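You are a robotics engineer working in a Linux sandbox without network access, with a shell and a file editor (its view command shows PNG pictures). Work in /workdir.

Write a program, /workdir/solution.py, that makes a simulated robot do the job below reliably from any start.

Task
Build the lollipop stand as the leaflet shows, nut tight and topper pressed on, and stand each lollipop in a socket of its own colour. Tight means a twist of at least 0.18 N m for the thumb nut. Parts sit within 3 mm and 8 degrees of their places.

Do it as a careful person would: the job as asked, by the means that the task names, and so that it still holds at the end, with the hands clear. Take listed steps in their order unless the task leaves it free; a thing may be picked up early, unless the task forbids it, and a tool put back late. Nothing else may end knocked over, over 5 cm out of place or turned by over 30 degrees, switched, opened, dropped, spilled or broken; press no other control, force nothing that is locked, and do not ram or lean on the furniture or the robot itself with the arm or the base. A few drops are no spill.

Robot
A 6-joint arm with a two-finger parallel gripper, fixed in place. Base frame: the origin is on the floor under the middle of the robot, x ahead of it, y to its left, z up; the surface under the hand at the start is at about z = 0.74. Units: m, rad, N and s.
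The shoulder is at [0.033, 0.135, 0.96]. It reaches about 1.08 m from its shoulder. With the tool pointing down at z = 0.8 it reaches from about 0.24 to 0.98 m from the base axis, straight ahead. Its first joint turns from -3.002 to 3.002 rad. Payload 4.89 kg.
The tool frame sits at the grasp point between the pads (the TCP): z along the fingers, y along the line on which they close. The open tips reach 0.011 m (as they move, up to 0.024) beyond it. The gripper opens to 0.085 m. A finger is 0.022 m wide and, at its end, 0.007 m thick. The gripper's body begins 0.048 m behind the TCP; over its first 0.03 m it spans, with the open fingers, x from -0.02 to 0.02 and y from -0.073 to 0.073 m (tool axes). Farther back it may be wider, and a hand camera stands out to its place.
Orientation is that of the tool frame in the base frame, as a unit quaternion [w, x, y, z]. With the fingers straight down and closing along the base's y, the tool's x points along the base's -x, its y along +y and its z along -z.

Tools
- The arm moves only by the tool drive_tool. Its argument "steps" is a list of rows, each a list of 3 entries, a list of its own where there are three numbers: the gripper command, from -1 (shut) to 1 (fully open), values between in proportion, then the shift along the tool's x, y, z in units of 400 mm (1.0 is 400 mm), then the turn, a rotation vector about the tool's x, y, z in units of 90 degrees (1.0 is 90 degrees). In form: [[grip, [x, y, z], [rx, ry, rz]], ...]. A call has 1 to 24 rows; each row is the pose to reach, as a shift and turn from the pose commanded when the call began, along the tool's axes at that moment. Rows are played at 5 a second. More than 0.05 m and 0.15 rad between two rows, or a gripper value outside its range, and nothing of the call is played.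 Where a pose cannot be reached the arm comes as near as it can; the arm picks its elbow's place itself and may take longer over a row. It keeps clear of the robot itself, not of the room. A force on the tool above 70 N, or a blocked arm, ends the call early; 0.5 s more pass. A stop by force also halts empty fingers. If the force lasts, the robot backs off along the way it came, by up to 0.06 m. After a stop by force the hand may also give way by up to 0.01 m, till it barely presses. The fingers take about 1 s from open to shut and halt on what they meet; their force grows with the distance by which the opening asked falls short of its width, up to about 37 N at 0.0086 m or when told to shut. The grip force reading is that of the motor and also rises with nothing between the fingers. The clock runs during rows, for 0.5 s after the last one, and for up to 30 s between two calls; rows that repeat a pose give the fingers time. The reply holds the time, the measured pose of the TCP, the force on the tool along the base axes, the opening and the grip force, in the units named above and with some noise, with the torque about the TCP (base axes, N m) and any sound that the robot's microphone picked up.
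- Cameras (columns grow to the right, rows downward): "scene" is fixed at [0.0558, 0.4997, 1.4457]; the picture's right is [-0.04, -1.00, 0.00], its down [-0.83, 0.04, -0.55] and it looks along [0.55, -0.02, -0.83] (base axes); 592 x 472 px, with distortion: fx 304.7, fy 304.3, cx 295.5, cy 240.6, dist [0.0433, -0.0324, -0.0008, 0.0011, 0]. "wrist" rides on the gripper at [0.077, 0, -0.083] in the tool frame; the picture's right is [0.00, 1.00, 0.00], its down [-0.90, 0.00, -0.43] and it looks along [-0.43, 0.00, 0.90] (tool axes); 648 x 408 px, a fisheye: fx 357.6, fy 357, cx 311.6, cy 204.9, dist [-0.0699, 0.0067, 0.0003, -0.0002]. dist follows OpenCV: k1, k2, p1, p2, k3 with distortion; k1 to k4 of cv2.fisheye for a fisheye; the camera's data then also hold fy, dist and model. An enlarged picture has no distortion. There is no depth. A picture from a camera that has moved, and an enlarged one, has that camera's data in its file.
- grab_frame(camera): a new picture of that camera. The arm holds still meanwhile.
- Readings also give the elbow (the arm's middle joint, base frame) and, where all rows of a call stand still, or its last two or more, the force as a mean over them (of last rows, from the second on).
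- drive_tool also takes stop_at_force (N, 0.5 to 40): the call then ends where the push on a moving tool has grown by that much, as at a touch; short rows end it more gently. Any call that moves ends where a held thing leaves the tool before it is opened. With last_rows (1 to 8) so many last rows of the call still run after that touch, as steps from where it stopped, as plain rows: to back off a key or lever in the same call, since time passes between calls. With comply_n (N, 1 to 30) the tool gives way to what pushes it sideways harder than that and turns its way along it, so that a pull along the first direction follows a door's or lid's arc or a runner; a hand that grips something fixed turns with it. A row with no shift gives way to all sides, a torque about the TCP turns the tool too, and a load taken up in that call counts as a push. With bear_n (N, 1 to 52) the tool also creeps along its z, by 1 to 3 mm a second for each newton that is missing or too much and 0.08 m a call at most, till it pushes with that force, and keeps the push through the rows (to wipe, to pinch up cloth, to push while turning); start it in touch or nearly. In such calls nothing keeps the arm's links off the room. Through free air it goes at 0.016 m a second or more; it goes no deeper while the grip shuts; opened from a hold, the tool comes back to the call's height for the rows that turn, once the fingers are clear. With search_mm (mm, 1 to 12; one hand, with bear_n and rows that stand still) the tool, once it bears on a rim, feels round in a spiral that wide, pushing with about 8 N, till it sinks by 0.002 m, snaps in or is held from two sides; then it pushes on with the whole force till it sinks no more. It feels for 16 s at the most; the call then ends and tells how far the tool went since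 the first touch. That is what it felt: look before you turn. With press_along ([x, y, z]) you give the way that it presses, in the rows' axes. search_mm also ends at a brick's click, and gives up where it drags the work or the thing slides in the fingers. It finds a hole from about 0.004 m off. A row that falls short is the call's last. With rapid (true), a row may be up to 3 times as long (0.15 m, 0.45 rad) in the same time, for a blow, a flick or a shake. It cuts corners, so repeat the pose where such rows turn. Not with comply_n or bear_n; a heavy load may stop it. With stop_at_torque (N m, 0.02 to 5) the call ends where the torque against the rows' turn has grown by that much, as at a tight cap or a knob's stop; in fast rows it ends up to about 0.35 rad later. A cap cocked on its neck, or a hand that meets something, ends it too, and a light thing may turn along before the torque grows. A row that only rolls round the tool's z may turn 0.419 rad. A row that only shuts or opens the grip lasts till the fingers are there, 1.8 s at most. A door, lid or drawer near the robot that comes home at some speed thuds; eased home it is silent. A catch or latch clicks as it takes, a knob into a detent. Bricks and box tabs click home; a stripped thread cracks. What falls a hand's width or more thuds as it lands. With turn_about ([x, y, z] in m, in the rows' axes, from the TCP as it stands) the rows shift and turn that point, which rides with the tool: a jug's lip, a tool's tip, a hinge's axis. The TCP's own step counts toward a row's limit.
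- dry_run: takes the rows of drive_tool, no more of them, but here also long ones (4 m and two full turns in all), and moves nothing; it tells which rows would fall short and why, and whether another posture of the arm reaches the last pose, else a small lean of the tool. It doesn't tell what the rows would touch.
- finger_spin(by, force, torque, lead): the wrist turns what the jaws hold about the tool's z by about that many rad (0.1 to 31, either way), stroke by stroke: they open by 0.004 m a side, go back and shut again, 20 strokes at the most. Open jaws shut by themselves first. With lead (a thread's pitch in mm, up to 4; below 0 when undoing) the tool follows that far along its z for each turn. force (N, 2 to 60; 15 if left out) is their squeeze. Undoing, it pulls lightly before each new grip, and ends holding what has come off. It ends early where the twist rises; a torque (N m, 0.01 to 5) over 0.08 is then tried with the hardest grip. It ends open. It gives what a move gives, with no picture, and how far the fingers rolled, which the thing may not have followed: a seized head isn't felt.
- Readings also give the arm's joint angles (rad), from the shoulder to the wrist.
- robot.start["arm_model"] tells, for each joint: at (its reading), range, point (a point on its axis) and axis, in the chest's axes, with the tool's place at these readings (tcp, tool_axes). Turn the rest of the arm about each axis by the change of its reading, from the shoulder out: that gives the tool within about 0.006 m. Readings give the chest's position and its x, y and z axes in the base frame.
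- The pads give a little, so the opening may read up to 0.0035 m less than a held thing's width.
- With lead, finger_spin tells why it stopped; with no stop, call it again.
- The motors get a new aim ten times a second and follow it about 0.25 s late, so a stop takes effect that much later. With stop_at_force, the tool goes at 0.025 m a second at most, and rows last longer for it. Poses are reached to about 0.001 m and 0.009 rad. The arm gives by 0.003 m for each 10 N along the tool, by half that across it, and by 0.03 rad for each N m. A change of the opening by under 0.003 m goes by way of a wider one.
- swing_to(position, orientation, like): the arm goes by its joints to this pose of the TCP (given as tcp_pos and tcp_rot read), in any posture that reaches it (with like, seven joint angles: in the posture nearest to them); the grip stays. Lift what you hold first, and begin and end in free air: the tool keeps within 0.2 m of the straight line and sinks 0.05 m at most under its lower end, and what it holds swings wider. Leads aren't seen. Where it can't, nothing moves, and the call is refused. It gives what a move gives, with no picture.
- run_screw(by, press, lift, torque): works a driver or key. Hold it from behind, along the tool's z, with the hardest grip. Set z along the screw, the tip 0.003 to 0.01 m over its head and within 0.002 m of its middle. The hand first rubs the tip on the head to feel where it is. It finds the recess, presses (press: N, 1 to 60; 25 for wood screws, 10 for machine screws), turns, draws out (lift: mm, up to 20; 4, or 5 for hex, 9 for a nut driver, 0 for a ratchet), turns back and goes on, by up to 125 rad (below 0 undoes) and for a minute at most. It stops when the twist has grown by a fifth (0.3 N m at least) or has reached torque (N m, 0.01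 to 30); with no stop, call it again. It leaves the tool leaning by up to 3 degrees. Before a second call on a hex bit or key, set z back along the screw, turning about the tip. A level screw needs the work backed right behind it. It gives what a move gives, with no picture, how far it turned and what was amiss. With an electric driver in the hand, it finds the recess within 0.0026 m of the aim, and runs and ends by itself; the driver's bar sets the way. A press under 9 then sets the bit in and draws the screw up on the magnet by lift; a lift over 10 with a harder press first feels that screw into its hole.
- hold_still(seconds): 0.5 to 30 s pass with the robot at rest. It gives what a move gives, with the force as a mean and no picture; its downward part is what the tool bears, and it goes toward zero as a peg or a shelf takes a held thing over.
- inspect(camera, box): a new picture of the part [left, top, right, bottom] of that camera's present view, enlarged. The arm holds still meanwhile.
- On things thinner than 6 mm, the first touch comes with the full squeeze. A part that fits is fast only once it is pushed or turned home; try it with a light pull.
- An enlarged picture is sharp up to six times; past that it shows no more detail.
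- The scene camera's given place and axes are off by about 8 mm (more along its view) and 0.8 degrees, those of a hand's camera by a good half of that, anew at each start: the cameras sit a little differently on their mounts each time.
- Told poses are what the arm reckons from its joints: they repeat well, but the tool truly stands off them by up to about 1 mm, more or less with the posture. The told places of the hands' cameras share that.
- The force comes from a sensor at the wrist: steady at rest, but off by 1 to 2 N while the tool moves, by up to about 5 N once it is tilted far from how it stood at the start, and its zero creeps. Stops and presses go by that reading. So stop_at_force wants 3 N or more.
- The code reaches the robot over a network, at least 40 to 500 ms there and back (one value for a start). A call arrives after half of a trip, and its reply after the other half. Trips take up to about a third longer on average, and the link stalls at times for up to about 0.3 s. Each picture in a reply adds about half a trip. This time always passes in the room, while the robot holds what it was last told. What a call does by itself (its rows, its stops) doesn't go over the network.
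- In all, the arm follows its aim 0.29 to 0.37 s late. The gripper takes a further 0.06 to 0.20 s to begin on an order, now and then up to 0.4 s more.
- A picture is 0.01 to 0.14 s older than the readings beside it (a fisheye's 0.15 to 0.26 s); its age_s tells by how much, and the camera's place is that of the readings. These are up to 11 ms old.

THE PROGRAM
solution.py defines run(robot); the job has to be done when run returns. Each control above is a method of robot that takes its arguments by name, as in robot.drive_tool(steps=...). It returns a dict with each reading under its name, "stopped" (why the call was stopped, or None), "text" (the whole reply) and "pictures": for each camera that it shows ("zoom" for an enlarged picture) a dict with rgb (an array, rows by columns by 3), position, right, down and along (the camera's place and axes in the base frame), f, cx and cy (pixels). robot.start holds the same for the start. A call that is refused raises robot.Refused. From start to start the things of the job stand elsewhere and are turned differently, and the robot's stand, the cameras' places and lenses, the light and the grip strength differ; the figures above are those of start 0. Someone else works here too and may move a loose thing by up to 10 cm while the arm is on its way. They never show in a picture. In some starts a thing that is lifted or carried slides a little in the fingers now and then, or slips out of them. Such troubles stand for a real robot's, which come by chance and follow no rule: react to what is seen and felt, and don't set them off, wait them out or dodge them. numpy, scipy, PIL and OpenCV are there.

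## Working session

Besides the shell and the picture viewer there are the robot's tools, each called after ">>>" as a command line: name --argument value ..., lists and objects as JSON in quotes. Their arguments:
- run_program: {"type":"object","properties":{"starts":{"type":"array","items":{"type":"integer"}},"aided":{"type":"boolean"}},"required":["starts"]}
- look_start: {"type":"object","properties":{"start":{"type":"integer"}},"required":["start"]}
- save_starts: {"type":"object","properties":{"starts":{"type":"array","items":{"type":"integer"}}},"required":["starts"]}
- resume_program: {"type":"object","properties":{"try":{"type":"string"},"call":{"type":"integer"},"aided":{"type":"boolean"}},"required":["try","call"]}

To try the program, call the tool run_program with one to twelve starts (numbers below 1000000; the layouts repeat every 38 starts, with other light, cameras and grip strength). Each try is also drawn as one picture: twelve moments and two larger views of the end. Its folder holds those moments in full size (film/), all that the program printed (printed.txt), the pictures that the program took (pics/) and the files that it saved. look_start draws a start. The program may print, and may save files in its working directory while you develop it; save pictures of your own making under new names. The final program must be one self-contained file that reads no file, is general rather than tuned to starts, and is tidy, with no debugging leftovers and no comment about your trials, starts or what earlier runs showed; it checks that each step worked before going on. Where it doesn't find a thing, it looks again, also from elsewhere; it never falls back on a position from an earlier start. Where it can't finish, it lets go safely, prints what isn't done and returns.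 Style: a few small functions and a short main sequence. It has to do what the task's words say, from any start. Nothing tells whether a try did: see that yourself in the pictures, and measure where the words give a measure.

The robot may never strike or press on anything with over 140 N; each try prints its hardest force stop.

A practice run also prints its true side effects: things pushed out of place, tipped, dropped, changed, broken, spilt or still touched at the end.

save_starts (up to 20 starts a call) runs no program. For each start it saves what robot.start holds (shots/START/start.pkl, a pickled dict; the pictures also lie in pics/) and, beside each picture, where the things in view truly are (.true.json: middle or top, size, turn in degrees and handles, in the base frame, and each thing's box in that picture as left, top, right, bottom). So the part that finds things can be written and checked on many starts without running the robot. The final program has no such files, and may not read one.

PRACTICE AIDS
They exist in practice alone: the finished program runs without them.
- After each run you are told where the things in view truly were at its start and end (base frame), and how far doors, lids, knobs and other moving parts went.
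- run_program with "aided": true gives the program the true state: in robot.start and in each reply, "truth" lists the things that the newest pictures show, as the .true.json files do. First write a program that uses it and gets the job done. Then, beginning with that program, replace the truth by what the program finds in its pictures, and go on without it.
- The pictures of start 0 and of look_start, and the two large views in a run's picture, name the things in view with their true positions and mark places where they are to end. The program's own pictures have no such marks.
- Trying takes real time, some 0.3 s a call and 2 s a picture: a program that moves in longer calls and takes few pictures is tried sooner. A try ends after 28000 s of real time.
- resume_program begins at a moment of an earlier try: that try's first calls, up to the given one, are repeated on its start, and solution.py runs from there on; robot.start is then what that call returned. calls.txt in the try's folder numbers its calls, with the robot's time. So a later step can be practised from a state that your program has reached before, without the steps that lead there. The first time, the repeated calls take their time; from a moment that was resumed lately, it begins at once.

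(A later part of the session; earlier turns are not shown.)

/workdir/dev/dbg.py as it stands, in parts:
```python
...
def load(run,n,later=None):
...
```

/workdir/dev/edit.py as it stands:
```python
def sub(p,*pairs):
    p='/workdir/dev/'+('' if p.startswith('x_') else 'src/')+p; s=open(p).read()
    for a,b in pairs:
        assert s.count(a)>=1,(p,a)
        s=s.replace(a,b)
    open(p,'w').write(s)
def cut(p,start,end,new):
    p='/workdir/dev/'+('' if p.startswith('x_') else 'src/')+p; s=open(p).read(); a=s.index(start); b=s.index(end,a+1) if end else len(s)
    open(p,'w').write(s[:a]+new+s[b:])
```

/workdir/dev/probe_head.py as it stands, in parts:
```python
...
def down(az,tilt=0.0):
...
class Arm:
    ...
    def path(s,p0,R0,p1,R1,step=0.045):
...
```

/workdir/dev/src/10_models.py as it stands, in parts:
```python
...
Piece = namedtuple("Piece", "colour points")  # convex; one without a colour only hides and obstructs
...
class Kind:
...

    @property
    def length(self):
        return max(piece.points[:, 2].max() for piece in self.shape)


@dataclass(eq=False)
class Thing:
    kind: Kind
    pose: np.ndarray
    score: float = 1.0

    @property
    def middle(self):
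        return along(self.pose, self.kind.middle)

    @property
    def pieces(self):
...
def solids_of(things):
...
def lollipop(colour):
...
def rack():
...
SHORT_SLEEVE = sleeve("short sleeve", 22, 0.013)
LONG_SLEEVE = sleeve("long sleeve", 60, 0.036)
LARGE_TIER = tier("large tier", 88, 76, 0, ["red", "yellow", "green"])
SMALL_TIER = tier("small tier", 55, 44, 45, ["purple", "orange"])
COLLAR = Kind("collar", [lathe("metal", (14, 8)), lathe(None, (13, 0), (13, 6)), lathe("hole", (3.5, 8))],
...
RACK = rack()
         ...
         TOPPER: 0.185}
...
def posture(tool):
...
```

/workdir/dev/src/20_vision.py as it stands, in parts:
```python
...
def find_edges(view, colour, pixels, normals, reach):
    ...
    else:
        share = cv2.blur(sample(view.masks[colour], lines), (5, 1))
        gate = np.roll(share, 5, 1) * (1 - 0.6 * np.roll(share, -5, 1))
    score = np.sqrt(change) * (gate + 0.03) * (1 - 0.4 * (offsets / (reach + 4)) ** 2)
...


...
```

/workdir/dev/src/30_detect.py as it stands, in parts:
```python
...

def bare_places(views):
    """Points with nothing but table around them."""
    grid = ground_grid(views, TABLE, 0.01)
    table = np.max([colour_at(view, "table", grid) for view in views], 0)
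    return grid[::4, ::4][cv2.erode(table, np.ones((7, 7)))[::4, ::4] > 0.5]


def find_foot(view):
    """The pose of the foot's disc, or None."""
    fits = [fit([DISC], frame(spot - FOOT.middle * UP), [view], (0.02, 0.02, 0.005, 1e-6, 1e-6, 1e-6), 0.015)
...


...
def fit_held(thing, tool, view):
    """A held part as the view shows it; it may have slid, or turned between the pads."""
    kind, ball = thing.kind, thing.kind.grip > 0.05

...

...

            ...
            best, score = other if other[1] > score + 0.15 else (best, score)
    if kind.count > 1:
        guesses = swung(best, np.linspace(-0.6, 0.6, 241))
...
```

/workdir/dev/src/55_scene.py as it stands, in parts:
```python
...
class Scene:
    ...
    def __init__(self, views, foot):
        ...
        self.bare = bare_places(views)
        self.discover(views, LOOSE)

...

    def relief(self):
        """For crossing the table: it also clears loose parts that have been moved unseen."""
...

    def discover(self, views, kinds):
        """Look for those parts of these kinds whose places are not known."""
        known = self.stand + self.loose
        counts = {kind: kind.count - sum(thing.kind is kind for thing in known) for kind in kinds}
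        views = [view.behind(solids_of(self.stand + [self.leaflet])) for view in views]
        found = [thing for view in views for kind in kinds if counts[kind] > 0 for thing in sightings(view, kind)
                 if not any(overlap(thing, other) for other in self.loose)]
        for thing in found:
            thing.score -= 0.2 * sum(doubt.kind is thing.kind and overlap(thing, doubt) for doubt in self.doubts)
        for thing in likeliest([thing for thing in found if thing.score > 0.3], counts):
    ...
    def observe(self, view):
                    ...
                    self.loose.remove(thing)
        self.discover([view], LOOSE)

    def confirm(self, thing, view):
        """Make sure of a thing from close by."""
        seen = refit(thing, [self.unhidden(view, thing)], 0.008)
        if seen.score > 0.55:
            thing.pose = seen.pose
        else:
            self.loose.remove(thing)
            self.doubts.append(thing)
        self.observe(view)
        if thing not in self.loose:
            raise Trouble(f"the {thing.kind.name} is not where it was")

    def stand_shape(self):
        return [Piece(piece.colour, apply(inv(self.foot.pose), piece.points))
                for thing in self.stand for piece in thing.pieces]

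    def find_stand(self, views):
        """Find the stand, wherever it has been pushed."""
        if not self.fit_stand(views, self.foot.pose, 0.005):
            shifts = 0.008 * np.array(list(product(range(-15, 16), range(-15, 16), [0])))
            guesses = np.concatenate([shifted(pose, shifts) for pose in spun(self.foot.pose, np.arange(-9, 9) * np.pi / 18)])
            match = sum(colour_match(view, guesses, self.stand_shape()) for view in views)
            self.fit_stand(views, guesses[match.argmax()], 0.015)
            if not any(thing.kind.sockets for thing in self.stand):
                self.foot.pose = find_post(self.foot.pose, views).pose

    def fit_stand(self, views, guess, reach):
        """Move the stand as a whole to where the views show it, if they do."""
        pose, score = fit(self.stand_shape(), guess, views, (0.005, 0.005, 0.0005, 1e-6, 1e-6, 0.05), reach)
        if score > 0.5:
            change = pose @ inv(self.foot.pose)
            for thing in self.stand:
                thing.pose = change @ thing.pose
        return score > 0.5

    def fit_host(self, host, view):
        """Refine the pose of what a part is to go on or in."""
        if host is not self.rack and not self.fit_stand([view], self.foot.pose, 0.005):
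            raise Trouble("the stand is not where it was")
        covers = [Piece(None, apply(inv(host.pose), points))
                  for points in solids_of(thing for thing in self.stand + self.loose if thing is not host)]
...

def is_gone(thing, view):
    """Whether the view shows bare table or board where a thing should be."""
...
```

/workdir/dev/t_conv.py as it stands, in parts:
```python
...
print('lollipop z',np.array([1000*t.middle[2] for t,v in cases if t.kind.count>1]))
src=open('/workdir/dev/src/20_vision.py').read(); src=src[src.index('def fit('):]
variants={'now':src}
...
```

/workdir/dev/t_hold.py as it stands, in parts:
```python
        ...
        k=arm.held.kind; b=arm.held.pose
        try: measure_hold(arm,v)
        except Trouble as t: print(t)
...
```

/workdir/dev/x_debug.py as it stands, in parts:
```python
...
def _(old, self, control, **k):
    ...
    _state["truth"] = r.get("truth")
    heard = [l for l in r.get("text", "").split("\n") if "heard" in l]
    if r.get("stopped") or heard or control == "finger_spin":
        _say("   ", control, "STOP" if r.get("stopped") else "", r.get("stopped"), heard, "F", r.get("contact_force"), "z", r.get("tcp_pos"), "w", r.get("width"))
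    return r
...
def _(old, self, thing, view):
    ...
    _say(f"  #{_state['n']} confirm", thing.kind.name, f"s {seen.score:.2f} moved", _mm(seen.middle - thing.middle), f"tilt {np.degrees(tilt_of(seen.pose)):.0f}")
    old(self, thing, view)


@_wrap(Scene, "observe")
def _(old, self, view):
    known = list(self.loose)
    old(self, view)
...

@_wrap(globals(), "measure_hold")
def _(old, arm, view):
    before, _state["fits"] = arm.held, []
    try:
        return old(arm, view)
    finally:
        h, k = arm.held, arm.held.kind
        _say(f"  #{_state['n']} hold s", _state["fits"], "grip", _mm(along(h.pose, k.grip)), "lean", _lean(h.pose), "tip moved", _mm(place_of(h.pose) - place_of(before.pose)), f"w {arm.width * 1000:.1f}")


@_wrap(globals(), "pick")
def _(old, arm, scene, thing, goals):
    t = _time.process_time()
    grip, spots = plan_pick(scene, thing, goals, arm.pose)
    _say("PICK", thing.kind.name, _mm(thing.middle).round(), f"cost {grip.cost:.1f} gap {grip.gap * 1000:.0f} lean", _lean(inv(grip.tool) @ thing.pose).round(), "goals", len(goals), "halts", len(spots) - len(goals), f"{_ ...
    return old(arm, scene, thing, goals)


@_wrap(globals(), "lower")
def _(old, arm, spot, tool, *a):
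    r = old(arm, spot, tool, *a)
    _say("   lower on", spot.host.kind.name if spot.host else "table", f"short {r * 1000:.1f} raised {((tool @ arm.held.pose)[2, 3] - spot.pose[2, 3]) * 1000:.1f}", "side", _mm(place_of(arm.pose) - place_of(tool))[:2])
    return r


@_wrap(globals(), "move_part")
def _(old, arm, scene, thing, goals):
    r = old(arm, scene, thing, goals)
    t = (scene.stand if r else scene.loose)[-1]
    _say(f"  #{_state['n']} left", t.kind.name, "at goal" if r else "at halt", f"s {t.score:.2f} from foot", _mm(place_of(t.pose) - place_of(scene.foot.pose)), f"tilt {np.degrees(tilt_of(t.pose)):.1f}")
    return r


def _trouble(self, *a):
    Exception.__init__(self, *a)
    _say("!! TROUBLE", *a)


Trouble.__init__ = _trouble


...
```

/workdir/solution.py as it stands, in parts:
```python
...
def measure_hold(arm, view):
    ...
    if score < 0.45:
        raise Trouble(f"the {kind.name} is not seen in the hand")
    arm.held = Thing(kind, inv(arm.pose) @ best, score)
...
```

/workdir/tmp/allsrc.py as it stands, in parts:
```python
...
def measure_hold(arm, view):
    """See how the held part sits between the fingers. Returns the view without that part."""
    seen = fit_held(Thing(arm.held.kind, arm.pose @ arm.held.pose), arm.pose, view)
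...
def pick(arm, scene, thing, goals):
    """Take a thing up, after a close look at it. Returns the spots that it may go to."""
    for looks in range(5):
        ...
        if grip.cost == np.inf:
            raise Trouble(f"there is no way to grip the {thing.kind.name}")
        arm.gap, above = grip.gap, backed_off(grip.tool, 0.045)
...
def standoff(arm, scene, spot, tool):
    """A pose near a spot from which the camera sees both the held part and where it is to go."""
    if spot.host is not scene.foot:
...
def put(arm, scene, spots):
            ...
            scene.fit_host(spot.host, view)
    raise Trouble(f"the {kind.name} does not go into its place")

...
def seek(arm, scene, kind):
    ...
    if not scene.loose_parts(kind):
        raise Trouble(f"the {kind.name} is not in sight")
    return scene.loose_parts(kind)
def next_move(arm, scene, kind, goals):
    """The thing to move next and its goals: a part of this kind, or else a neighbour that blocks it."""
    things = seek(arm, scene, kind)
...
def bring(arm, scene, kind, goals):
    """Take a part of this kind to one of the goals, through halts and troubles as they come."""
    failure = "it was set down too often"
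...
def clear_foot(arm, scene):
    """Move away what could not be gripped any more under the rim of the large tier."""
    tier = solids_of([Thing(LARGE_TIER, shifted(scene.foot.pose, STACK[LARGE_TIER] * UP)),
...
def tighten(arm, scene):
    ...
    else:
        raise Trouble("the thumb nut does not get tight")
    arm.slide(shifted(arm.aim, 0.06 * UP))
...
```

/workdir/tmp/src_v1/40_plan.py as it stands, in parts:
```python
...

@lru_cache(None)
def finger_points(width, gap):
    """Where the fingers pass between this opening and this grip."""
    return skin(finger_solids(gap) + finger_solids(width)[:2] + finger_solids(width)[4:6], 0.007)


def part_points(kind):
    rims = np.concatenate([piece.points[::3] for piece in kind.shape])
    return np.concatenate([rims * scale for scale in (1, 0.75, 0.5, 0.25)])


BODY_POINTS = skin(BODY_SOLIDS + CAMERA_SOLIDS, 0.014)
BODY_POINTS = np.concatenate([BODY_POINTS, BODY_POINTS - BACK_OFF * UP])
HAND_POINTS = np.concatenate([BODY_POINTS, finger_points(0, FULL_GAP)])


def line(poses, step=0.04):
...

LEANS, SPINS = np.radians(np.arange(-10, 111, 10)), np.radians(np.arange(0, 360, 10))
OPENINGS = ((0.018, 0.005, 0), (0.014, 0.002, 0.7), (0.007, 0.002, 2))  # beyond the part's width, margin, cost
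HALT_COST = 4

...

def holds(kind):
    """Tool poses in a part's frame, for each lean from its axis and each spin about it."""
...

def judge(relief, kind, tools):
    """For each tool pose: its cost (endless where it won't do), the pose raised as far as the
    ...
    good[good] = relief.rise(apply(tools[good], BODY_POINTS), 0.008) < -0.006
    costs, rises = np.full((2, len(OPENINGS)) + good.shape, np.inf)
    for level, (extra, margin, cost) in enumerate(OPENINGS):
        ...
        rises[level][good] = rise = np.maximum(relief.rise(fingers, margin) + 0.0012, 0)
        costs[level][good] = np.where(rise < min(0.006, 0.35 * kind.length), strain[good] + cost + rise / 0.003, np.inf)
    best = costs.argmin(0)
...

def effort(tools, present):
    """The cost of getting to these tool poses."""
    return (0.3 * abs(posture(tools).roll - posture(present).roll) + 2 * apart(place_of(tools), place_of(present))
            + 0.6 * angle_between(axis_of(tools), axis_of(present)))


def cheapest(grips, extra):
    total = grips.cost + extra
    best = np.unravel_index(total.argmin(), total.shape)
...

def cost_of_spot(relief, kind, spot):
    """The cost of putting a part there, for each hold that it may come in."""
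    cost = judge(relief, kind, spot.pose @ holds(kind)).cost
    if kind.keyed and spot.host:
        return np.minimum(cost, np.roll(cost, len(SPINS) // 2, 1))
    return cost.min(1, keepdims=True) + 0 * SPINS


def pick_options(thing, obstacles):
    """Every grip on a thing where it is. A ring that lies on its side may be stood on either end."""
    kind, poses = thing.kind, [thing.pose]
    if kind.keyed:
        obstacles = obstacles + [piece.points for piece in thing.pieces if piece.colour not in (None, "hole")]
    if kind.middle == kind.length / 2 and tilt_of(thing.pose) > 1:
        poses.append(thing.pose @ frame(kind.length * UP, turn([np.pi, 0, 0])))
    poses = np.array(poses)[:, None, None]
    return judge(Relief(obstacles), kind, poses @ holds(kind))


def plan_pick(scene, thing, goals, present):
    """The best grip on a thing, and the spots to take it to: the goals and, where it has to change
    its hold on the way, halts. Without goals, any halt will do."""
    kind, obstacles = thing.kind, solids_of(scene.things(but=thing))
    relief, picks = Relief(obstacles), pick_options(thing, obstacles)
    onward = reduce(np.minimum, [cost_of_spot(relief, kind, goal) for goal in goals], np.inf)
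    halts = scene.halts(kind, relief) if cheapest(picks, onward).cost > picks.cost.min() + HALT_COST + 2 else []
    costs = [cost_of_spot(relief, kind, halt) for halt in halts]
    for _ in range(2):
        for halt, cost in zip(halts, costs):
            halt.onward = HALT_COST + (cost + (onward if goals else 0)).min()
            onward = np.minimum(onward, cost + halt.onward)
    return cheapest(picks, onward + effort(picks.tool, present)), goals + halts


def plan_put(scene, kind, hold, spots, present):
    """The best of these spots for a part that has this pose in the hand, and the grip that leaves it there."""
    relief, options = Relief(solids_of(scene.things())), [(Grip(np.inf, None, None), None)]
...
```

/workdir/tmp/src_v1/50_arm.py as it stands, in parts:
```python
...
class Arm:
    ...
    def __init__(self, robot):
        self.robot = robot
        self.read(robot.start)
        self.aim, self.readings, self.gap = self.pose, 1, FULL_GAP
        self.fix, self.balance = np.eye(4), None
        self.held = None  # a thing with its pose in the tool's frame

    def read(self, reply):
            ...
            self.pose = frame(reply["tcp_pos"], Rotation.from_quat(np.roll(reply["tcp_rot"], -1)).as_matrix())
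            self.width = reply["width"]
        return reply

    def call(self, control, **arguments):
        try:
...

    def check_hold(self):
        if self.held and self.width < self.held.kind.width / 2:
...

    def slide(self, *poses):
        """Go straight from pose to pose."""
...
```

View /workdir/tmp/a.png

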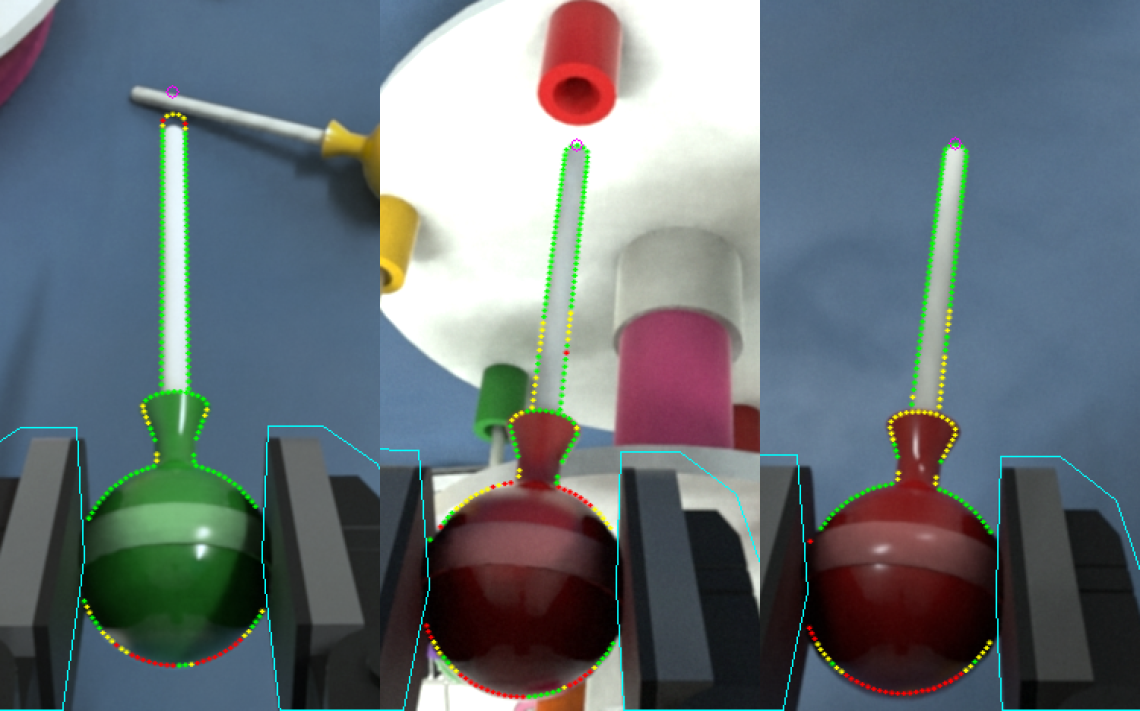

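```bash
cd /workdir/dev; python3 - <<'E'
from edit import *
sub('20_vision.py',('''        share = cv2.blur(sample(view.masks[colour], lines), (5, 1))
''','''        too_dark = (rgb.mean(2) < 0.35 * view.level) & (colour in LOLLIPOPS)
        share = cv2.blur(np.maximum(sample(view.masks[colour], lines), too_dark), (5, 1))
'''))
sub('10_models.py',('''        return max(piece.points[:, 2].max() for piece in self.shape)
''','''        return max(piece.points[:, 2].max() for piece in self.shape)

    @property
    def is_lollipop(self):
        return self.colour in LOLLIPOPS

    @property
    def has_ball(self):
        return self.is_lollipop or self is TOPPER

    @property
    def reversible(self):
        return self in (SHORT_SLEEVE, LONG_SLEEVE, COLLAR)
'''),('''    @property
    def pieces(self):''','''    @property
    def reversed(self):
        return Thing(self.kind, self.pose @ frame(self.kind.length * UP, turn([np.pi, 0, 0])))

    @property
    def pieces(self):'''))
sub('30_detect.py',('kind, ball = thing.kind, thing.kind.grip > 0.05','kind, ball = thing.kind, thing.kind.has_ball'),('if kind.count > 1:','if kind.is_lollipop:'))
cut('30_detect.py','def bare_places(','def find_foot(','''def bare_places(views):
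    """Points with nothing but table around them, well away from its edges."""
    grid = ground_grid(views, TABLE, 0.01)
    table = np.max([colour_at(view, "table", grid) for view in views], 0)
    inland = cv2.erode(cv2.dilate(table, np.ones((19, 19))), np.ones((39, 39)), borderValue=0)
    return grid[::3, ::3][(cv2.erode(table, np.ones((7, 7))) * inland)[::3, ::3] > 0.5]


''')

sub('40_plan.py',('np.arange(-10, 111, 10)','np.arange(-10, 131, 10)'),
('rise < min(0.006, 0.35 * kind.length)','rise < most_rise'),
('''    costs, rises = np.full(''','''    most_rise = 0.0085 if kind.has_ball else min(0.006, 0.35 * kind.length)
    costs, rises = np.full('''))
cut('40_plan.py','def holds(kind):','def judge(','''@lru_cache(None)
def holds(kind):
    """Tool poses in a part's frame, for each lean from its axis and each spin about it, with what each
    lean costs. A ball may also be gripped askew, and its stem should be in the camera's sight."""
    axes = turn(np.outer(np.pi - LEANS, [0, 1, 0]))
    pad = 0.0013 + PAD_HALF * (abs(np.cos(LEANS)) + abs(np.sin(LEANS)))
    heights = np.where(LEANS < 1.6, np.maximum(kind.grip, pad), np.minimum(kind.grip, kind.length - pad))
    leaning = frame(np.outer(heights, UP) - (tip_reach(kind.width) - PAD_HALF) * axes[:, :, 2], axes)
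    costs = 8.0 * kind.has_ball * np.maximum(0.4 - LEANS, 0)
    if kind.has_ball:
        askew = spun(leaning[LEANS > 0.8, None], np.array([-0.55, 0.55])).reshape(-1, 4, 4)
        leaning, costs = np.concatenate([leaning, askew]), np.concatenate([costs, np.full(len(askew), 2.0)])
    return spun(np.eye(4), SPINS) @ leaning[:, None], costs[:, None]


''')
cut('40_plan.py','def effort(','def cheapest(','''def effort(tools, present):
    """The cost of getting to these tool poses."""
    rolled = abs(posture(tools).roll - posture(present).roll)
    tilted = angle_between(axis_of(tools), axis_of(present))
    return 0.3 * rolled + 0.6 * tilted + 2 * apart(place_of(tools), place_of(present)) + (rolled + tilted > 0.1)


''')
cut('40_plan.py','def cost_of_spot(','def plan_put(','''def cost_of_spot(relief, kind, spot):
    """The cost of putting a part there, for each hold that it may come in."""
    cost = judge(relief, kind, spot.pose @ holds(kind)[0]).cost
    if kind.keyed and spot.host:
        return np.minimum(cost, np.roll(cost, len(SPINS) // 2, 1))
    return cost.min(1, keepdims=True) + 0 * SPINS


def pick_options(thing, obstacles):
    """Every grip on a thing where it is. A ring that lies on its side may be stood on either end."""
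    kind, ends = thing.kind, [thing]
    if kind.keyed:
        obstacles = obstacles + [piece.points for piece in thing.pieces if piece.colour not in (None, "hole")]
    if kind.reversible and on_its_side(tilt_of(thing.pose)):
        ends.append(thing.reversed)
    grips = judge(Relief(obstacles), kind, np.array([end.pose for end in ends])[:, None, None] @ holds(kind)[0])
    return grips._replace(cost=grips.cost + holds(kind)[1])


def plan_pick(scene, thing, goals, present):
    """The best grip on a thing, and the spots to take it to: the goals and, where it has to change
    its hold on the way, halts. Without goals, any halt will do."""
    kind, obstacles = thing.kind, solids_of(scene.things(but=thing))
    relief, picks = Relief(obstacles), pick_options(thing, obstacles)
    onward = reduce(np.minimum, [cost_of_spot(relief, kind, goal) for goal in goals], np.inf)
    direct = cheapest(picks, onward).cost <= picks.cost.min() + HALT_COST + 2
    halts = [] if direct else scene.halts(kind, relief)
    costs = [cost_of_spot(relief, kind, halt) for halt in halts]
    for _ in range(3):
        for halt, cost in zip(halts, costs):
            halt.onward = HALT_COST + (cost + holds(kind)[1] + (onward if goals else 0)).min()
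            onward = np.minimum(onward, cost + halt.onward)
    return cheapest(picks, onward + effort(picks.tool, present)), goals + halts


''')
sub('40_plan.py',('HALT_COST = 4','HALT_COST = 6'))

sub('50_arm.py',('''        self.held = None  # a thing with its pose in the tool's frame
''','''        self.held = None  # a thing with its pose in the tool's frame
'''),('''        self.robot = robot
''','''        self.robot, self.sounds = robot, ""
'''),('''            self.width = reply["width"]
''','''            self.width = reply["width"]
            self.sounds += reply["text"].partition("heard:")[2].partition("\\n")[0]
'''))
cut('50_arm.py','    def check_hold(','    def slide(','''    @property
    def lost_hold(self):
        return self.held is not None and self.width < self.held.kind.width / 2

    def move(self, rows):
        """Play rows that lead through free air."""
        stopped = self.drive(rows + rows[-1:])
        if self.lost_hold:
            name, self.held = self.held.kind.name, None
            raise Trouble(f"the {name} slipped out of the fingers")
        if stopped or np.linalg.norm(place_of(self.pose) - place_of(rows[-1])) > 0.01:
            raise Trouble(stopped or "the arm fell short")

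''')

cut('55_scene.py','    def confirm(','def is_gone(','''    def confirm(self, thing, view):
        """Make sure of a thing from close by: it may have been moved, or lie otherwise than it seemed."""
        clear = self.unhidden(view, thing)
        seen = refit(thing, [clear], 0.008)
        for other in sightings(clear, thing.kind):
            if other.score > seen.score + 0.06 and overlap(other, thing):
                seen = other
        if seen.score > max(0.72 - 0.06 * self.doubted(thing), 0.5):
            thing.pose = seen.pose
        else:
            self.loose.remove(thing)
            self.doubts.append(thing)
        self.observe(view)
        if thing not in self.loose:
            raise Trouble(f"the {thing.kind.name} is not where it was")

    def doubted(self, thing):
        return sum(doubt.kind is thing.kind and overlap(thing, doubt) for doubt in self.doubts)

    def shape_among(self, things, pose):
        """The shape of these things in a pose's frame, with all else that may hide them."""
        return [Piece(piece.colour if thing in things else None, apply(inv(pose), piece.points))
                for thing in dict.fromkeys(things + self.stand + self.loose) for piece in thing.pieces]

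    def fit_stand(self, views, guess, reach):
        """Move the stand as a whole to where the views show it, if they do."""
        shape = [Piece(None if thing.kind.is_lollipop else piece.colour, apply(inv(self.foot.pose), piece.points))
                 for thing in self.stand for piece in thing.pieces]
        pose, score = fit(shape, guess, views, (0.005, 0.005, 0.0005, 1e-6, 1e-6, 0.05), reach)
        if score > 0.5:
            change = pose @ inv(self.foot.pose)
            for thing in self.stand:
                thing.pose = change @ thing.pose
        return score > 0.5

    def find_stand(self, views):
        """Find the stand, wherever it has been pushed, and how its tiers are turned."""
        tiers = [thing for thing in self.stand if thing.kind.sockets]
        if not self.fit_stand(views, self.foot.pose, 0.005):
            shifts = 0.008 * np.array(list(product(range(-15, 16), range(-15, 16), [0])))
            yaws = np.radians(np.arange(-90, 90, 8) if tiers else [0])
            guesses = np.concatenate([shifted(pose, shifts) for pose in spun(self.foot.pose, yaws)])
            shape = self.shape_among(tiers or [self.foot], self.foot.pose)
            match = sum(colour_match(view, guesses, shape) for view in views)
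            if not self.fit_stand(views, guesses[match.argmax()], 0.015):
                raise Trouble("the stand is not in sight")
        for tier in tiers:
            self.fit_part(tier, views, 0.008)
        if not tiers:
            self.foot.pose = find_post(self.foot.pose, views).pose

    def fit_part(self, thing, views, reach):
        """Refine the pose of a part of the stand, or of the rack, if the views show it."""
        play = (0.002, 0.002, 0.001, 0.003, 0.003, 0.06)
        pose, score = fit(self.shape_among([thing], thing.pose), thing.pose, views, play, reach)
        if score > 0.45:
            thing.pose = pose
        return score > 0.45

    def fit_host(self, host, view):
        """Refine the pose of what a part is to go on or in."""
        if host is self.foot and self.fit_stand([view], host.pose, 0.005):
            self.fit_part(host, [view], 0.003)
        elif host is self.foot or not self.fit_part(host, [view], 0.005):
            raise Trouble(f"the {host.kind.name} is not where it was")

    def shows_at(self, views, kind, pose):
        """Whether the views show a part of this kind with this pose."""
        if kind.is_lollipop:
            return any(colour_match(view, pose, kind.shape[:1]) > 0.35 for view in views)
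        thing = Thing(kind, pose)
        return fit(self.shape_among([thing], pose), pose, views, (0.001,) * 3 + (0.01, 0.01, 0.05), 0.004)[1] > 0.5

    def halts(self, kind, relief):
        """Free spots where a part may be left for a while: upright, in the rack or on the table, or lying."""
        free = self.bare[(relief.rise(self.bare[:, None], max(0.07, kind.radius + 0.02)) < 0.001)
                         & (apart(self.bare, self.foot.middle) > 0.2 + kind.radius)]
        places = []
        for place in free[np.argsort(abs(apart(free, SHOULDER) - 0.55) + 0.3 * apart(free, self.foot.middle))]:
            if len(places) < 3 and all(apart(place, other) > 0.1 for other in places):
                places.append(place)
        spots = [Spot(frame(place)) for place in places] if not kind.is_lollipop else [
            Spot(frame(mouth - SOCKET_DEPTH * UP), self.rack, SOCKET_DEPTH) for _, mouth in RACK.sockets
            if relief.rise(apply(self.rack.pose, mouth), 0.016) < 0.002]
        for place, (tilt, height), yaw in product(places, kind.rests, (-1.5, 0, 1.5)):
            if on_its_side(tilt):
                axes = turn((bearing(place - SHOULDER) + yaw) * UP) @ turn([0, tilt, 0])
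                spots.append(Spot(frame(place + height * UP + 0.02 * axes[:, 2] * [1, 1, 0], axes)
                                  @ frame(-kind.middle * UP)))
        return spots


''')
sub('55_scene.py',('0.2 * sum(doubt.kind is thing.kind and overlap(thing, doubt) for doubt in self.doubts)','0.12 * self.doubted(thing)'))
E
cat > src/60_job.py <<'E'


# ---------------------------------------------------------------- picking up and putting down

NUDGES = 0.0012 * np.array([(0, 0), (0, 0), (1, 0), (-1, 0), (0, 1), (0, -1), (2, 0), (-2, 0)])


def backed_off(tool, rise=0.0):
    return shifted(tool, rise * UP - BACK_OFF * axis_of(tool))


def close_to(a, b):
    return np.linalg.norm(place_of(a) - place_of(b)) < 0.02 and np.linalg.norm(rotvec_of(a[:3, :3].T @ b[:3, :3])) < 0.3


def approach(arm, scene, tool):
    if close_to(tool, arm.pose):
        arm.slide(tool)
    else:
        arm.travel(tool, scene.relief())


def measure_hold(arm):
    """See how the held part sits between the fingers. Returns the view without that part."""
    kind = arm.held.kind
    view = arm.look(NEAR if kind.is_lollipop else WIDE)
    seen = fit_held(Thing(kind, arm.pose @ arm.held.pose), arm.pose, view)
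    if seen.score < 0.5:
        raise Trouble(f"the {kind.name} is not seen in the hand")
    arm.held = Thing(kind, inv(arm.pose) @ seen.pose, seen.score)
    return view.behind(solids_of([seen]))


def grasp(arm, scene, thing, grip):
    """Feel the way down to a grip, shut the fingers and lift."""
    kind, nearly = thing.kind, shifted(grip.tool, -0.008 * axis_of(grip.tool))
    rows = line([arm.aim, backed_off(grip.tool), nearly], 0.005) + line([nearly, grip.tool], 0.002)
    if arm.drive(rows, stop_at_force=5):
        if np.linalg.norm(place_of(arm.pose) - place_of(grip.tool)) > 0.004:
            raise Trouble(f"something is in the way of the fingers at the {kind.name}")
        arm.slide(shifted(arm.pose, 0.001 * UP))
    arm.set_gap(0)
    scene.loose.remove(thing)
    if not -0.005 < arm.width - kind.width < 0.003:
        arm.set_gap(grip.gap)
        raise Trouble(f"the fingers did not close on the {kind.name}")
    arm.held = Thing(kind, inv(arm.pose) @ thing.pose)
    if kind.reversible and axis_of(arm.held.pose)[0] > 0.35:
        arm.held = arm.held.reversed
    arm.slide(within_reach(shifted(arm.aim, 0.07 * UP)))


def pick(arm, scene, thing, goals):
    """Take a thing up, after a close look at it. Returns the spots that it may go to."""
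    for looks in range(4):
        grip, spots = plan_pick(scene, thing, goals, arm.pose)
        if grip.cost == np.inf:
            raise Trouble(f"there is no way to grip the {thing.kind.name}")
        arm.gap, above = grip.gap, within_reach(backed_off(grip.tool, 0.045))
        settled = looks == 3 or looks > 0 and close_to(above, arm.pose)
        approach(arm, scene, above)
        if settled:
            break
        scene.confirm(thing, arm.look())
    grasp(arm, scene, thing, grip)
    measure_hold(arm)
    return spots


def standoff(arm, scene, spot, tool):
    """A pose near a spot from which the camera sees both the held part and where it is to go."""
    if spot.host is not scene.foot:
        return shifted(tool, (spot.depth + 0.02) * UP)
    aside = unit(-tool[:3, 0] * [1, 1, 0]) * (0.015 if arm.held.kind.keyed else arm.held.kind.radius + 0.015)
    return within_reach(made_safe(shifted(tool, (spot.depth + 0.02) * UP + aside), scene.relief(), arm.points))


def lower(arm, spot, tool):
    """Feel the way down to a tool pose, slowly where the part may meet an edge. Returns whether the
    part is so far on its way that it can only end on its seat."""
    kind, edges = arm.held.kind, np.array([spot.depth, spot.depth + POST_TOP - STUD_TOP, 0])
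    heights = [spot.depth + 0.005]
    while heights[-1] > -0.001:
        heights.append(max(heights[-1] - (0.0015 if abs(edges - heights[-1]).min() < 0.008 else 0.005), -0.001))
    rows = [shifted(tool, height * UP) for height in heights]
    arm.slide(shifted(tool, (arm.aim[2, 3] - tool[2, 3]) * UP), rows[0])
    arm.sounds = ""
    arm.drive(rows, stop_at_force=4 if kind.is_lollipop else 8)
    enough = max(0.004, spot.depth / 2 if kind.is_lollipop else edges[1] - 0.012)
    return arm.pose[2, 3] - tool[2, 3] < enough or "snap" in arm.sounds


def press_home(arm):
    """Press the topper down until it is heard to snap on."""
    for force in (18, 28):
        if not arm.drive(line([arm.aim, shifted(arm.aim, -0.015 * UP)], 0.001), stop_at_force=force):
            raise Trouble("the topper met no seat")
        if "snap" in arm.sounds:
            return


def let_go(arm, gap):
    """Open the fingers and back away; a part that could roll off first comes to rest between them."""
    held, arm.held = arm.held, None
    if tilt_of(arm.pose @ held.pose) > 0.5:
        arm.set_gap(min(gap, held.kind.width + 0.006))
        arm.call("hold_still", seconds=2)
    arm.set_gap(gap)
    arm.slide(backed_off(arm.aim), within_reach(backed_off(arm.aim, 0.04)))


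def put(arm, scene, spots):
    """Carry the held part to the best of these spots and leave it there. Returns that spot."""
    kind, seen, nudges = arm.held.kind, None, list(NUDGES)
    for _ in range(2 * len(NUDGES)):
        grip, spot = plan_put(scene, kind, arm.held.pose, spots, arm.pose)
        if grip.cost == np.inf or not nudges:
            break
        near = standoff(arm, scene, spot, grip.tool)
        if spot is seen and close_to(near, arm.pose):
            nudge = unit(grip.tool[:3, :2].T * [1, 1, 0]).T @ nudges.pop(0)
            if lower(arm, spot, shifted(grip.tool, nudge)):
                if kind is TOPPER and spot.host:
                    press_home(arm)
                let_go(arm, grip.gap)
                return spot
            arm.slide(shifted(arm.aim, (near[2, 3] - arm.aim[2, 3]) * UP))
            spot.onward += 0 if spot.host else HALT_COST
        approach(arm, scene, near)
        view, seen = measure_hold(arm), spot
        if spot.host:
            scene.fit_host(spot.host, view)
    raise Trouble(f"the {kind.name} does not go into its place")


def move_part(arm, scene, thing, goals):
    """Pick a thing up, put it on a goal or a halt, and see that it stays. Returns whether it was a goal."""
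    kind, spot = thing.kind, put(arm, scene, pick(arm, scene, thing, goals))
    view, thing = arm.look(), Thing(kind, spot.pose)
    if spot not in goals:
        scene.loose.append(thing)
        scene.confirm(thing, view)
    elif scene.shows_at([view], kind, spot.pose):
        scene.stand.append(thing)
    else:
        raise Trouble(f"the {kind.name} did not stay where it was put")
    return spot in goals


def withdraw(arm, scene):
    """Get the hand away from whatever it was at, and set down on the bare table what it holds."""
    arm.slide(within_reach(shifted(arm.aim, 0.05 * UP) if arm.held else backed_off(arm.aim, 0.03)))
    if arm.held:
        kind = arm.held.kind
        halts = [spot for spot in scene.halts(kind, Relief(solids_of(scene.things()))) if not spot.host]
        if not halts:
            raise Trouble(f"there is no room to set the {kind.name} down")
        grip = plan_put(scene, kind, arm.held.pose, halts, arm.pose)[0]
        place = place_of(halts[0].pose) * [1, 1, 0] + (TABLE + tip_reach(kind.width) + 0.002) * UP
        tool = grip.tool if grip.cost < np.inf else tool_pose(place, -UP, np.float64(0))
        arm.travel(shifted(tool, 0.09 * UP), ALOFT)
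        arm.drive(line([arm.aim, tool], 0.002), stop_at_force=4)
        scene.loose.append(Thing(kind, arm.pose @ arm.held.pose))
        let_go(arm, kind.width + 0.018)


def review(arm, scene):
    """Look at the stand from all sides and bring the scene up to date. Returns the views."""
    views, arm.gap = [], 0
    for pose in foot_poses(place_of(scene.foot.pose)):
        arm.travel(pose, ALOFT)
        views.append(arm.look())
    scene.find_stand(views)
    scene.stand = [thing for thing in scene.stand
                   if not thing.kind.is_lollipop or scene.shows_at(views, thing.kind, thing.pose)]
    for view in views:
        scene.observe(view)
    return views


# ---------------------------------------------------------------- the job

TRIES = 10


def seek(arm, scene, kind):
    """The loose parts of a kind. If none is known, look for one all over the table."""
    foot = place_of(scene.foot.pose)
    for pose in survey_poses(foot, 0.1) + survey_poses(foot, -0.5) + survey_poses(foot, 0.5):
        if not scene.loose_parts(kind):
            arm.gap = 0
            arm.travel(pose, ALOFT)
            scene.observe(arm.look())
    if not scene.loose_parts(kind):
        raise Trouble(f"the {kind.name} is not in sight")
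    return scene.loose_parts(kind)


def route_cost(arm, scene, thing, goals, without=()):
    scene = copy(scene)
    scene.loose = [other for other in scene.loose if other not in without]
    return plan_pick(scene, thing, goals, arm.pose)[0].cost


def next_move(arm, scene, kind, goals):
    """The thing to move next and its goals: a part of this kind, or else a neighbour that blocks it."""
    things = seek(arm, scene, kind)
    costs = [route_cost(arm, scene, thing, goals) for thing in things]
    if min(costs) < np.inf:
        return things[np.argmin(costs)], goals
    for thing in things:
        near = sorted((other for other in scene.loose if other is not thing and apart(other.middle, thing.middle) < 0.15),
                      key=lambda other: apart(other.middle, thing.middle))
        for blockers in [[other] for other in near] + [near]:
            if route_cost(arm, scene, thing, goals, blockers) < np.inf:
                for other in blockers:
                    if route_cost(arm, scene, other, []) < np.inf:
                        return other, []
    scene.doubts.append(things[0])
    scene.loose.remove(things[0])
    raise Trouble(f"there is no way to grip the {kind.name}")


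def bring(arm, scene, kind, goals):
    """Take a part of this kind to one of the goals, through halts and troubles as they come."""
    failure = None
    for _ in range(TRIES):
        try:
            if failure:
                withdraw(arm, scene)
                views = review(arm, scene)
                for goal in goals:
                    if scene.missing(kind) and scene.shows_at(views, kind, goal.pose):
                        scene.stand.append(Thing(kind, goal.pose))
                        return
            failure = None
            if move_part(arm, scene, *next_move(arm, scene, kind, goals)):
                return
        except Trouble as trouble:
            failure = trouble
    raise Trouble(failure or f"the {kind.name} was set down too often")


def clear_foot(arm, scene):
    """Move away what could not be gripped any more under the rim of the large tier."""
    tiers = solids_of(Thing(kind, shifted(scene.foot.pose, STACK[kind] * UP)) for kind in (LARGE_TIER, SMALL_TIER))
    for _ in range(TRIES):
        trapped = [thing for thing in scene.loose if apart(thing.middle, scene.foot.middle) < 0.14
                   and pick_options(thing, tiers).cost.min() > 2 and route_cost(arm, scene, thing, []) < np.inf]
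        if not trapped:
            return
        try:
            move_part(arm, scene, trapped[0], [])
        except Trouble:
            withdraw(arm, scene)
            review(arm, scene)


def spin_nut(arm, scene, nut):
    """Spin the nut down until the wrist feels the twist that makes it tight. Returns whether it did."""
    tool = tool_pose(nut.middle + 0.015 * UP, -UP, np.float64(0))
    arm.gap, stopped = NUT.width + 0.016, None
    arm.travel(shifted(tool, 0.04 * UP), scene.relief())
    arm.drive(line([arm.aim, tool], 0.003), stop_at_force=5)
    for _ in range(5):
        if not stopped:
            stopped = arm.call("finger_spin", by=31, force=15, torque=0.25, lead=1.0)["stopped"]
    arm.aim = arm.pose
    arm.slide(shifted(arm.aim, 0.06 * UP))
    return "torque" in (stopped or "")


def tighten(arm, scene):
    """Make the nut tight, and see that it has come all the way down."""
    nut = scene.stand[-1]
    for _ in range(3):
        tight = spin_nut(arm, scene, nut)
        views = review(arm, scene)
        guesses = [shifted(scene.foot.pose, height * UP) for height in (NUT_TIGHT, STACK[NUT])]
        nut.pose = best_fit(NUT.shape, guesses, views, (0.0005, 0.0005, 0.003, 1e-6, 1e-6, 1e-6), 0.004)[0]
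        if tight and nut.pose[2, 3] - guesses[0][2, 3] < 0.0025:
            return
    raise Trouble("the thumb nut does not get tight")


def build_stand(arm, scene):
    for kind, height in STACK.items():
        if kind is LARGE_TIER:
            clear_foot(arm, scene)
        bring(arm, scene, kind, [Spot(frame(height * UP), scene.foot, STUD_TOP - height)])
        if kind is NUT:
            tighten(arm, scene)


def free_sockets(scene, tiers):
    """For each kind of lollipop, the empty sockets of its colour on these tiers."""
    free = {}
    for tier in tiers:
        for colour, mouth in tier.kind.sockets:
            spot = Spot(frame(mouth - SOCKET_DEPTH * UP), tier, SOCKET_DEPTH)
            if all(apart(place_of(spot.pose), thing.middle) > 0.02 for thing in scene.stand):
                free.setdefault(LOLLIPOPS[colour], []).append(spot)
    return free


def fill_tier(arm, scene, tier):
    """Stand lollipops in a tier, the easiest first."""
    given_up = set()
    while free := {kind: goals for kind, goals in free_sockets(scene, [tier]).items() if kind not in given_up}:
        kind = min(free, key=lambda kind: min([route_cost(arm, scene, thing, free[kind])
                                               for thing in scene.loose_parts(kind)], default=np.inf))
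        try:
            bring(arm, scene, kind, free[kind])
        except Trouble:
            given_up.add(kind)
            withdraw(arm, scene)


def stand_lollipops(arm, scene):
    """Fill the lower tier, then the upper one, and see that every socket has its lollipop."""
    tiers = [thing for thing in scene.stand if thing.kind.sockets]
    for _ in range(2):
        for tier in tiers:
            fill_tier(arm, scene, tier)
        review(arm, scene)
        if not free_sockets(scene, tiers):
            return
    raise Trouble("there is an empty socket for the " + ", ".join(kind.name for kind in free_sockets(scene, tiers)))


def give_up(arm, scene, trouble):
    """Let go safely and say what is not done."""
    placed = [thing.kind for thing in scene.stand] if scene else []
    print(f"Not done: {trouble}. Still to place:", ", ".join(kind.name for kind in LOOSE if placed.count(kind) < kind.count))
    try:
        withdraw(arm, scene)
    except Trouble as another:
        print(f"The hand is not clear: {another}")


def run(robot):
    arm, scene = Arm(robot), None
    try:
        scene = survey(arm)
        build_stand(arm, scene)
        stand_lollipops(arm, scene)
    except Trouble as trouble:
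        give_up(arm, scene, trouble)
E
python3 - <<'E'
import sys; sys.path.insert(0,'/workdir/dev')
from edit import *
sub('55_scene.py',('''    def relief(self):''','''    def missing(self, kind):
        """How many parts of a kind are in no known place."""
        return kind.count - sum(thing.kind is kind for thing in self.stand + self.loose)

    def relief(self):'''),('''        known = self.stand + self.loose
        counts = {kind: kind.count - sum(thing.kind is kind for thing in known) for kind in kinds}
''','''        counts = {kind: self.missing(kind) for kind in LOOSE}
'''),('def discover(self, views, kinds):','def discover(self, views):'),('those parts of these kinds whose','the parts whose'),('for kind in kinds if counts','for kind in LOOSE if counts'),('self.discover(views, LOOSE)','self.discover(views)'),('self.discover([view], LOOSE)','self.discover([view])'))
cut('x_debug.py','@_wrap(globals(), "measure_hold")','def _trouble(','''@_wrap(globals(), "measure_hold")
def _(old, arm):
    before, _state["fits"] = arm.held, []
    try:
        return old(arm)
    finally:
        h, k = arm.held, arm.held.kind
        _say(f"  #{_state['n']} hold s", _state["fits"], "grip", _mm(along(h.pose, k.grip)), "lean", _lean(h.pose), "tip moved", _mm(place_of(h.pose) - place_of(before.pose)), f"w {arm.width * 1000:.1f}")
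        if np.linalg.norm(place_of(h.pose) - place_of(before.pose)) > 0.004:
            _say("  ?? HOLD CHANGED", k.name, _mm(place_of(h.pose) - place_of(before.pose)), f"#{_state['n']}")


@_wrap(globals(), "grasp")
def _(old, arm, scene, thing, grip):
    _say("   grasp", f"cost {grip.cost:.1f} gap {grip.gap * 1000:.0f} lean", _lean(inv(grip.tool) @ thing.pose).round(), f"tool tilt {180 - np.degrees(tilt_of(grip.tool)):.0f}")
    return old(arm, scene, thing, grip)


@_wrap(globals(), "pick")
def _(old, arm, scene, thing, goals):
    _say("PICK", thing.kind.name, _mm(thing.middle).round(), f"tilt {np.degrees(tilt_of(thing.pose)):.0f}", "goals", len(goals))
    return old(arm, scene, thing, goals)


@_wrap(globals(), "lower")
def _(old, arm, spot, tool):
    r = old(arm, spot, tool)
    _say("   lower on" if r else "  ?? MISSED", spot.host.kind.name if spot.host else "table", f"short {(arm.pose[2, 3] - tool[2, 3]) * 1000:.1f} raised {((tool @ arm.held.pose)[2, 3] - spot.pose[2, 3]) * 1000:.1f}", "side", _mm(place_of(arm.pose) - place_of(tool))[:2], arm.held.kind.name)
    return r


@_wrap(Scene, "shows_at")
def _(old, self, views, kind, pose):
    _state["fits"] = []
    r = old(self, views, kind, pose)
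    _say(f"  #{_state['n']} shows_at", kind.name, r, _state["fits"] or [round(float(colour_match(view, pose, kind.shape[:1])), 2) for view in views])
    return r


@_wrap(Scene, "find_stand")
def _(old, self, views):
    _state["fits"], before = [], [(t, t.pose) for t in self.stand if t.kind.keyed]
    try:
        old(self, views)
    finally:
        _say(f"  #{_state['n']} find_stand", _state["fits"][:4], [(_mm(place_of(t.pose) - place_of(p)), np.degrees(rotvec_of(t.pose[:3, :3] @ p[:3, :3].T))[2].round(1).item()) for t, p in before])


@_wrap(globals(), "tighten")
def _(old, arm, scene):
    old(arm, scene)
    _say("   nut at", _mm(place_of(scene.stand[-1].pose) - place_of(scene.foot.pose)), _state["fits"][-2:])


@_wrap(globals(), "move_part")
def _(old, arm, scene, thing, goals):
    r = old(arm, scene, thing, goals)
    _say(f"  #{_state['n']} left", thing.kind.name, "at goal" if r else "at halt")
    return r


''')
sub('x_debug.py',('''    heard = [l for''','''    if _state["calls"] == 1:
        _say(list(r))
    heard = [l for'''),('''"STOP" if r.get("stopped") else "", r.get("stopped"), heard, "F", r.get("contact_force"), "z", r.get("tcp_pos"), "w", r.get("width"))''','''"STOP" if r.get("stopped") else "", (r.get("stopped") or "").split(": the force on the tool changed")[0], heard or "", "F", r.get("contact_force"), "z", r.get("tcp_pos")[2], "w", r.get("width"))'''),
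('''    old(self, thing, view)


@_wrap(Scene, "observe")''','''    old(self, thing, view)
    if np.linalg.norm(seen.middle - thing.middle) > 0.003 or abs(tilt_of(seen.pose) - tilt_of(thing.pose)) > 0.2:
        _say("  ?? RESEEN", thing.kind.name, _mm(thing.middle - seen.middle), f"tilt {np.degrees(tilt_of(thing.pose)):.0f}")


@_wrap(Scene, "observe")'''))
sub('50_arm.py',('reply["text"].partition','reply.get("text", "").partition'))
E
sed -i 's/measure_hold(arm,v)/arm.look=lambda box:v; measure_hold(arm)/' t_hold.py; sed -i 's/try: arm.look=lambda box:v; measure_hold(arm)/try: arm.look=lambda box:v; measure_hold(arm)/' t_hold.py
python3 t_tipall.py 014_start5 | tail -5
cat > t_plan.py <<'E'
from dbg import *
import time
def lean(h):
    a=-axis_of(h); return np.degrees([np.arctan2(a[0],a[2]),np.arcsin(a[1])]).round()
arm,sc,v=load(sys.argv[1],int(sys.argv[2]))
free=free_sockets(sc,[t for t in sc.stand if t.kind.sockets])
for t in sc.loose:
    goals=free.get(t.kind,[]) if t.kind.is_lollipop else [Spot(frame(STACK[t.kind]*UP),sc.foot,STUD_TOP-STACK[t.kind])]
    t0=time.time(); g,sp=plan_pick(sc,t,goals,arm.pose)
    print(t.kind.name,(t.middle*1000).round(),f'cost {g.cost:.1f} gap {g.gap*1000:.0f}',lean(inv(g.tool)@t.pose),len(goals),len(sp),f'{time.time()-t0:.1f}s')
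E
python3 t_plan.py 014_start5 103; python3 t_plan.py 014_start0 42
```

```text
start5 81 red 28.2 -> 27.1(0.97) 27.1(0.97) 27.1(0.97) 27.1(0.96) 27.1(0.96)
start5 82 red 28.2 -> 26.7(0.73) 26.8(0.73) 26.5(0.74) 26.5(0.74) 26.7(0.73)
start5 83 red 31.4 -> 26.9(0.72) 26.3(0.72) 26.2(0.73) 26.9(0.72) 26.8(0.72)
start5 96 red 50.1 -> 49.9(0.92) 49.9(0.92) 49.9(0.92) 49.9(0.92) 49.9(0.92)
start5 97 red 50.5 -> 49.0(0.77) 49.0(0.77) 49.0(0.77) 49.0(0.78) 49.0(0.77)
orange lollipop [376. 324. 752.] cost 12.2 gap 45 [80. -0.] 2 21 0.7s
purple lollipop [538. 505. 752.] cost 15.9 gap 45 [110.   0.] 2 21 0.7s
red lollipop [791. 238. 749.] cost 18.4 gap 41 [90. 32.] 1 20 0.7s
purple lollipop [953. 148. 751.] cost 13.6 gap 45 [90.  0.] 2 21 0.7s
orange lollipop [511. 159. 752.] cost 8.5 gap 45 [50. -0.] 2 2 0.2s
yellow lollipop [409. 369. 752.] cost 9.9 gap 45 [40.  0.] 2 2 0.1s
purple lollipop [684. 459. 754.] cost 14.5 gap 41 [60.  0.] 2 21 0.7s
orange lollipop [635. 590. 753.] cost inf gap 45 [-10.   0.] 2 2 0.1s
yellow lollipop [682. 667. 753.] cost 15.0 gap 45 [90.  0.] 2 21 0.6s
green lollipop [667. 421. 754.] cost inf gap 45 [-10.  -0.] 2 2 0.1s
orange lollipop [506. 297. 753.] cost 7.2 gap 45 [50. -0.] 2 2 0.1s
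green lollipop [720. 522. 753.] cost 11.3 gap 45 [70.  0.] 2 21 0.6s
red lollipop [800. 165. 756.] cost 5.9 gap 45 [50. -0.] 2 2 0.1s
red lollipop [912. 327. 754.] cost 13.7 gap 45 [80.  0.] 2 21 0.6s
purple lollipop [784. 384. 754.] cost 14.2 gap 41 [80.  0.] 2 21 0.7s
```

```bash
cd /workdir/dev; python3 - <<'E'
from edit import *
sub('40_plan.py',('''        askew = spun(leaning[LEANS > 0.8, None], np.array([-0.55, 0.55])).reshape(-1, 4, 4)
''','''        askew = spun(leaning[LEANS > 1.1, None], np.array([-0.55, 0.55, np.pi])).reshape(-1, 4, 4)
'''),('A ball may also be gripped askew, and its stem should be in the camera\'s sight.','A ball\'s stem should be in the camera\'s sight; to be laid down it may also be gripped askew.'))
sub('30_detect.py',('    if kind.is_lollipop:\n        guesses','    if kind.is_lollipop and axis_of(best) @ axis_of(tool) < -0.4:\n        guesses'))
cut('60_job.py','def clear_foot(','        if not trapped:','''def clear_foot(arm, scene):
    """Move away what could not be gripped any more once the stand has grown."""
    stand = [Thing(kind, shifted(scene.foot.pose, height * UP)) for kind, height in STACK.items()]
    stand += [Thing(kind, spot.pose) for kind, spots in free_sockets([], stand).items() for spot in spots]
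    obstacles = solids_of(stand + [scene.rack, scene.leaflet])
    for _ in range(TRIES):
        trapped = [thing for thing in scene.loose if apart(thing.middle, scene.foot.middle) < 0.17 and not thing.kind.keyed
                   and pick_options(thing, obstacles).cost.min() > 5 and route_cost(arm, scene, thing, []) < np.inf]
''')
sub('60_job.py',('def free_sockets(scene, tiers):','def free_sockets(stand, tiers):'),('for thing in scene.stand):\n                free','for thing in stand):\n                free'),('free_sockets(scene,','free_sockets(scene.stand,'))
E
sed -i 's/free_sockets(sc,/free_sockets(sc.stand,/' t_plan.py; python3 t_plan.py 014_start0 42; cd ..; dev/build.sh dev/x_debug.py
```

```text
yellow lollipop [409. 369. 752.] cost 9.9 gap 45 [40.  0.] 2 2 0.1s
purple lollipop [684. 459. 754.] cost 14.5 gap 41 [60.  0.] 2 21 0.7s
orange lollipop [635. 590. 753.] cost inf gap 45 [-10.   0.] 2 2 0.1s
yellow lollipop [682. 667. 753.] cost 15.0 gap 45 [90.  0.] 2 21 0.7s
green lollipop [667. 421. 754.] cost inf gap 45 [-10.  -0.] 2 2 0.1s
orange lollipop [506. 297. 753.] cost 7.2 gap 45 [50. -0.] 2 2 0.1s
green lollipop [720. 522. 753.] cost 11.3 gap 45 [70.  0.] 2 21 0.7s
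red lollipop [800. 165. 756.] cost 5.9 gap 45 [50. -0.] 2 2 0.1s
red lollipop [912. 327. 754.] cost 13.7 gap 45 [80.  0.] 2 21 0.7s
purple lollipop [784. 384. 754.] cost 14.2 gap 41 [80.  0.] 2 21 0.7s
1793 solution.py
```

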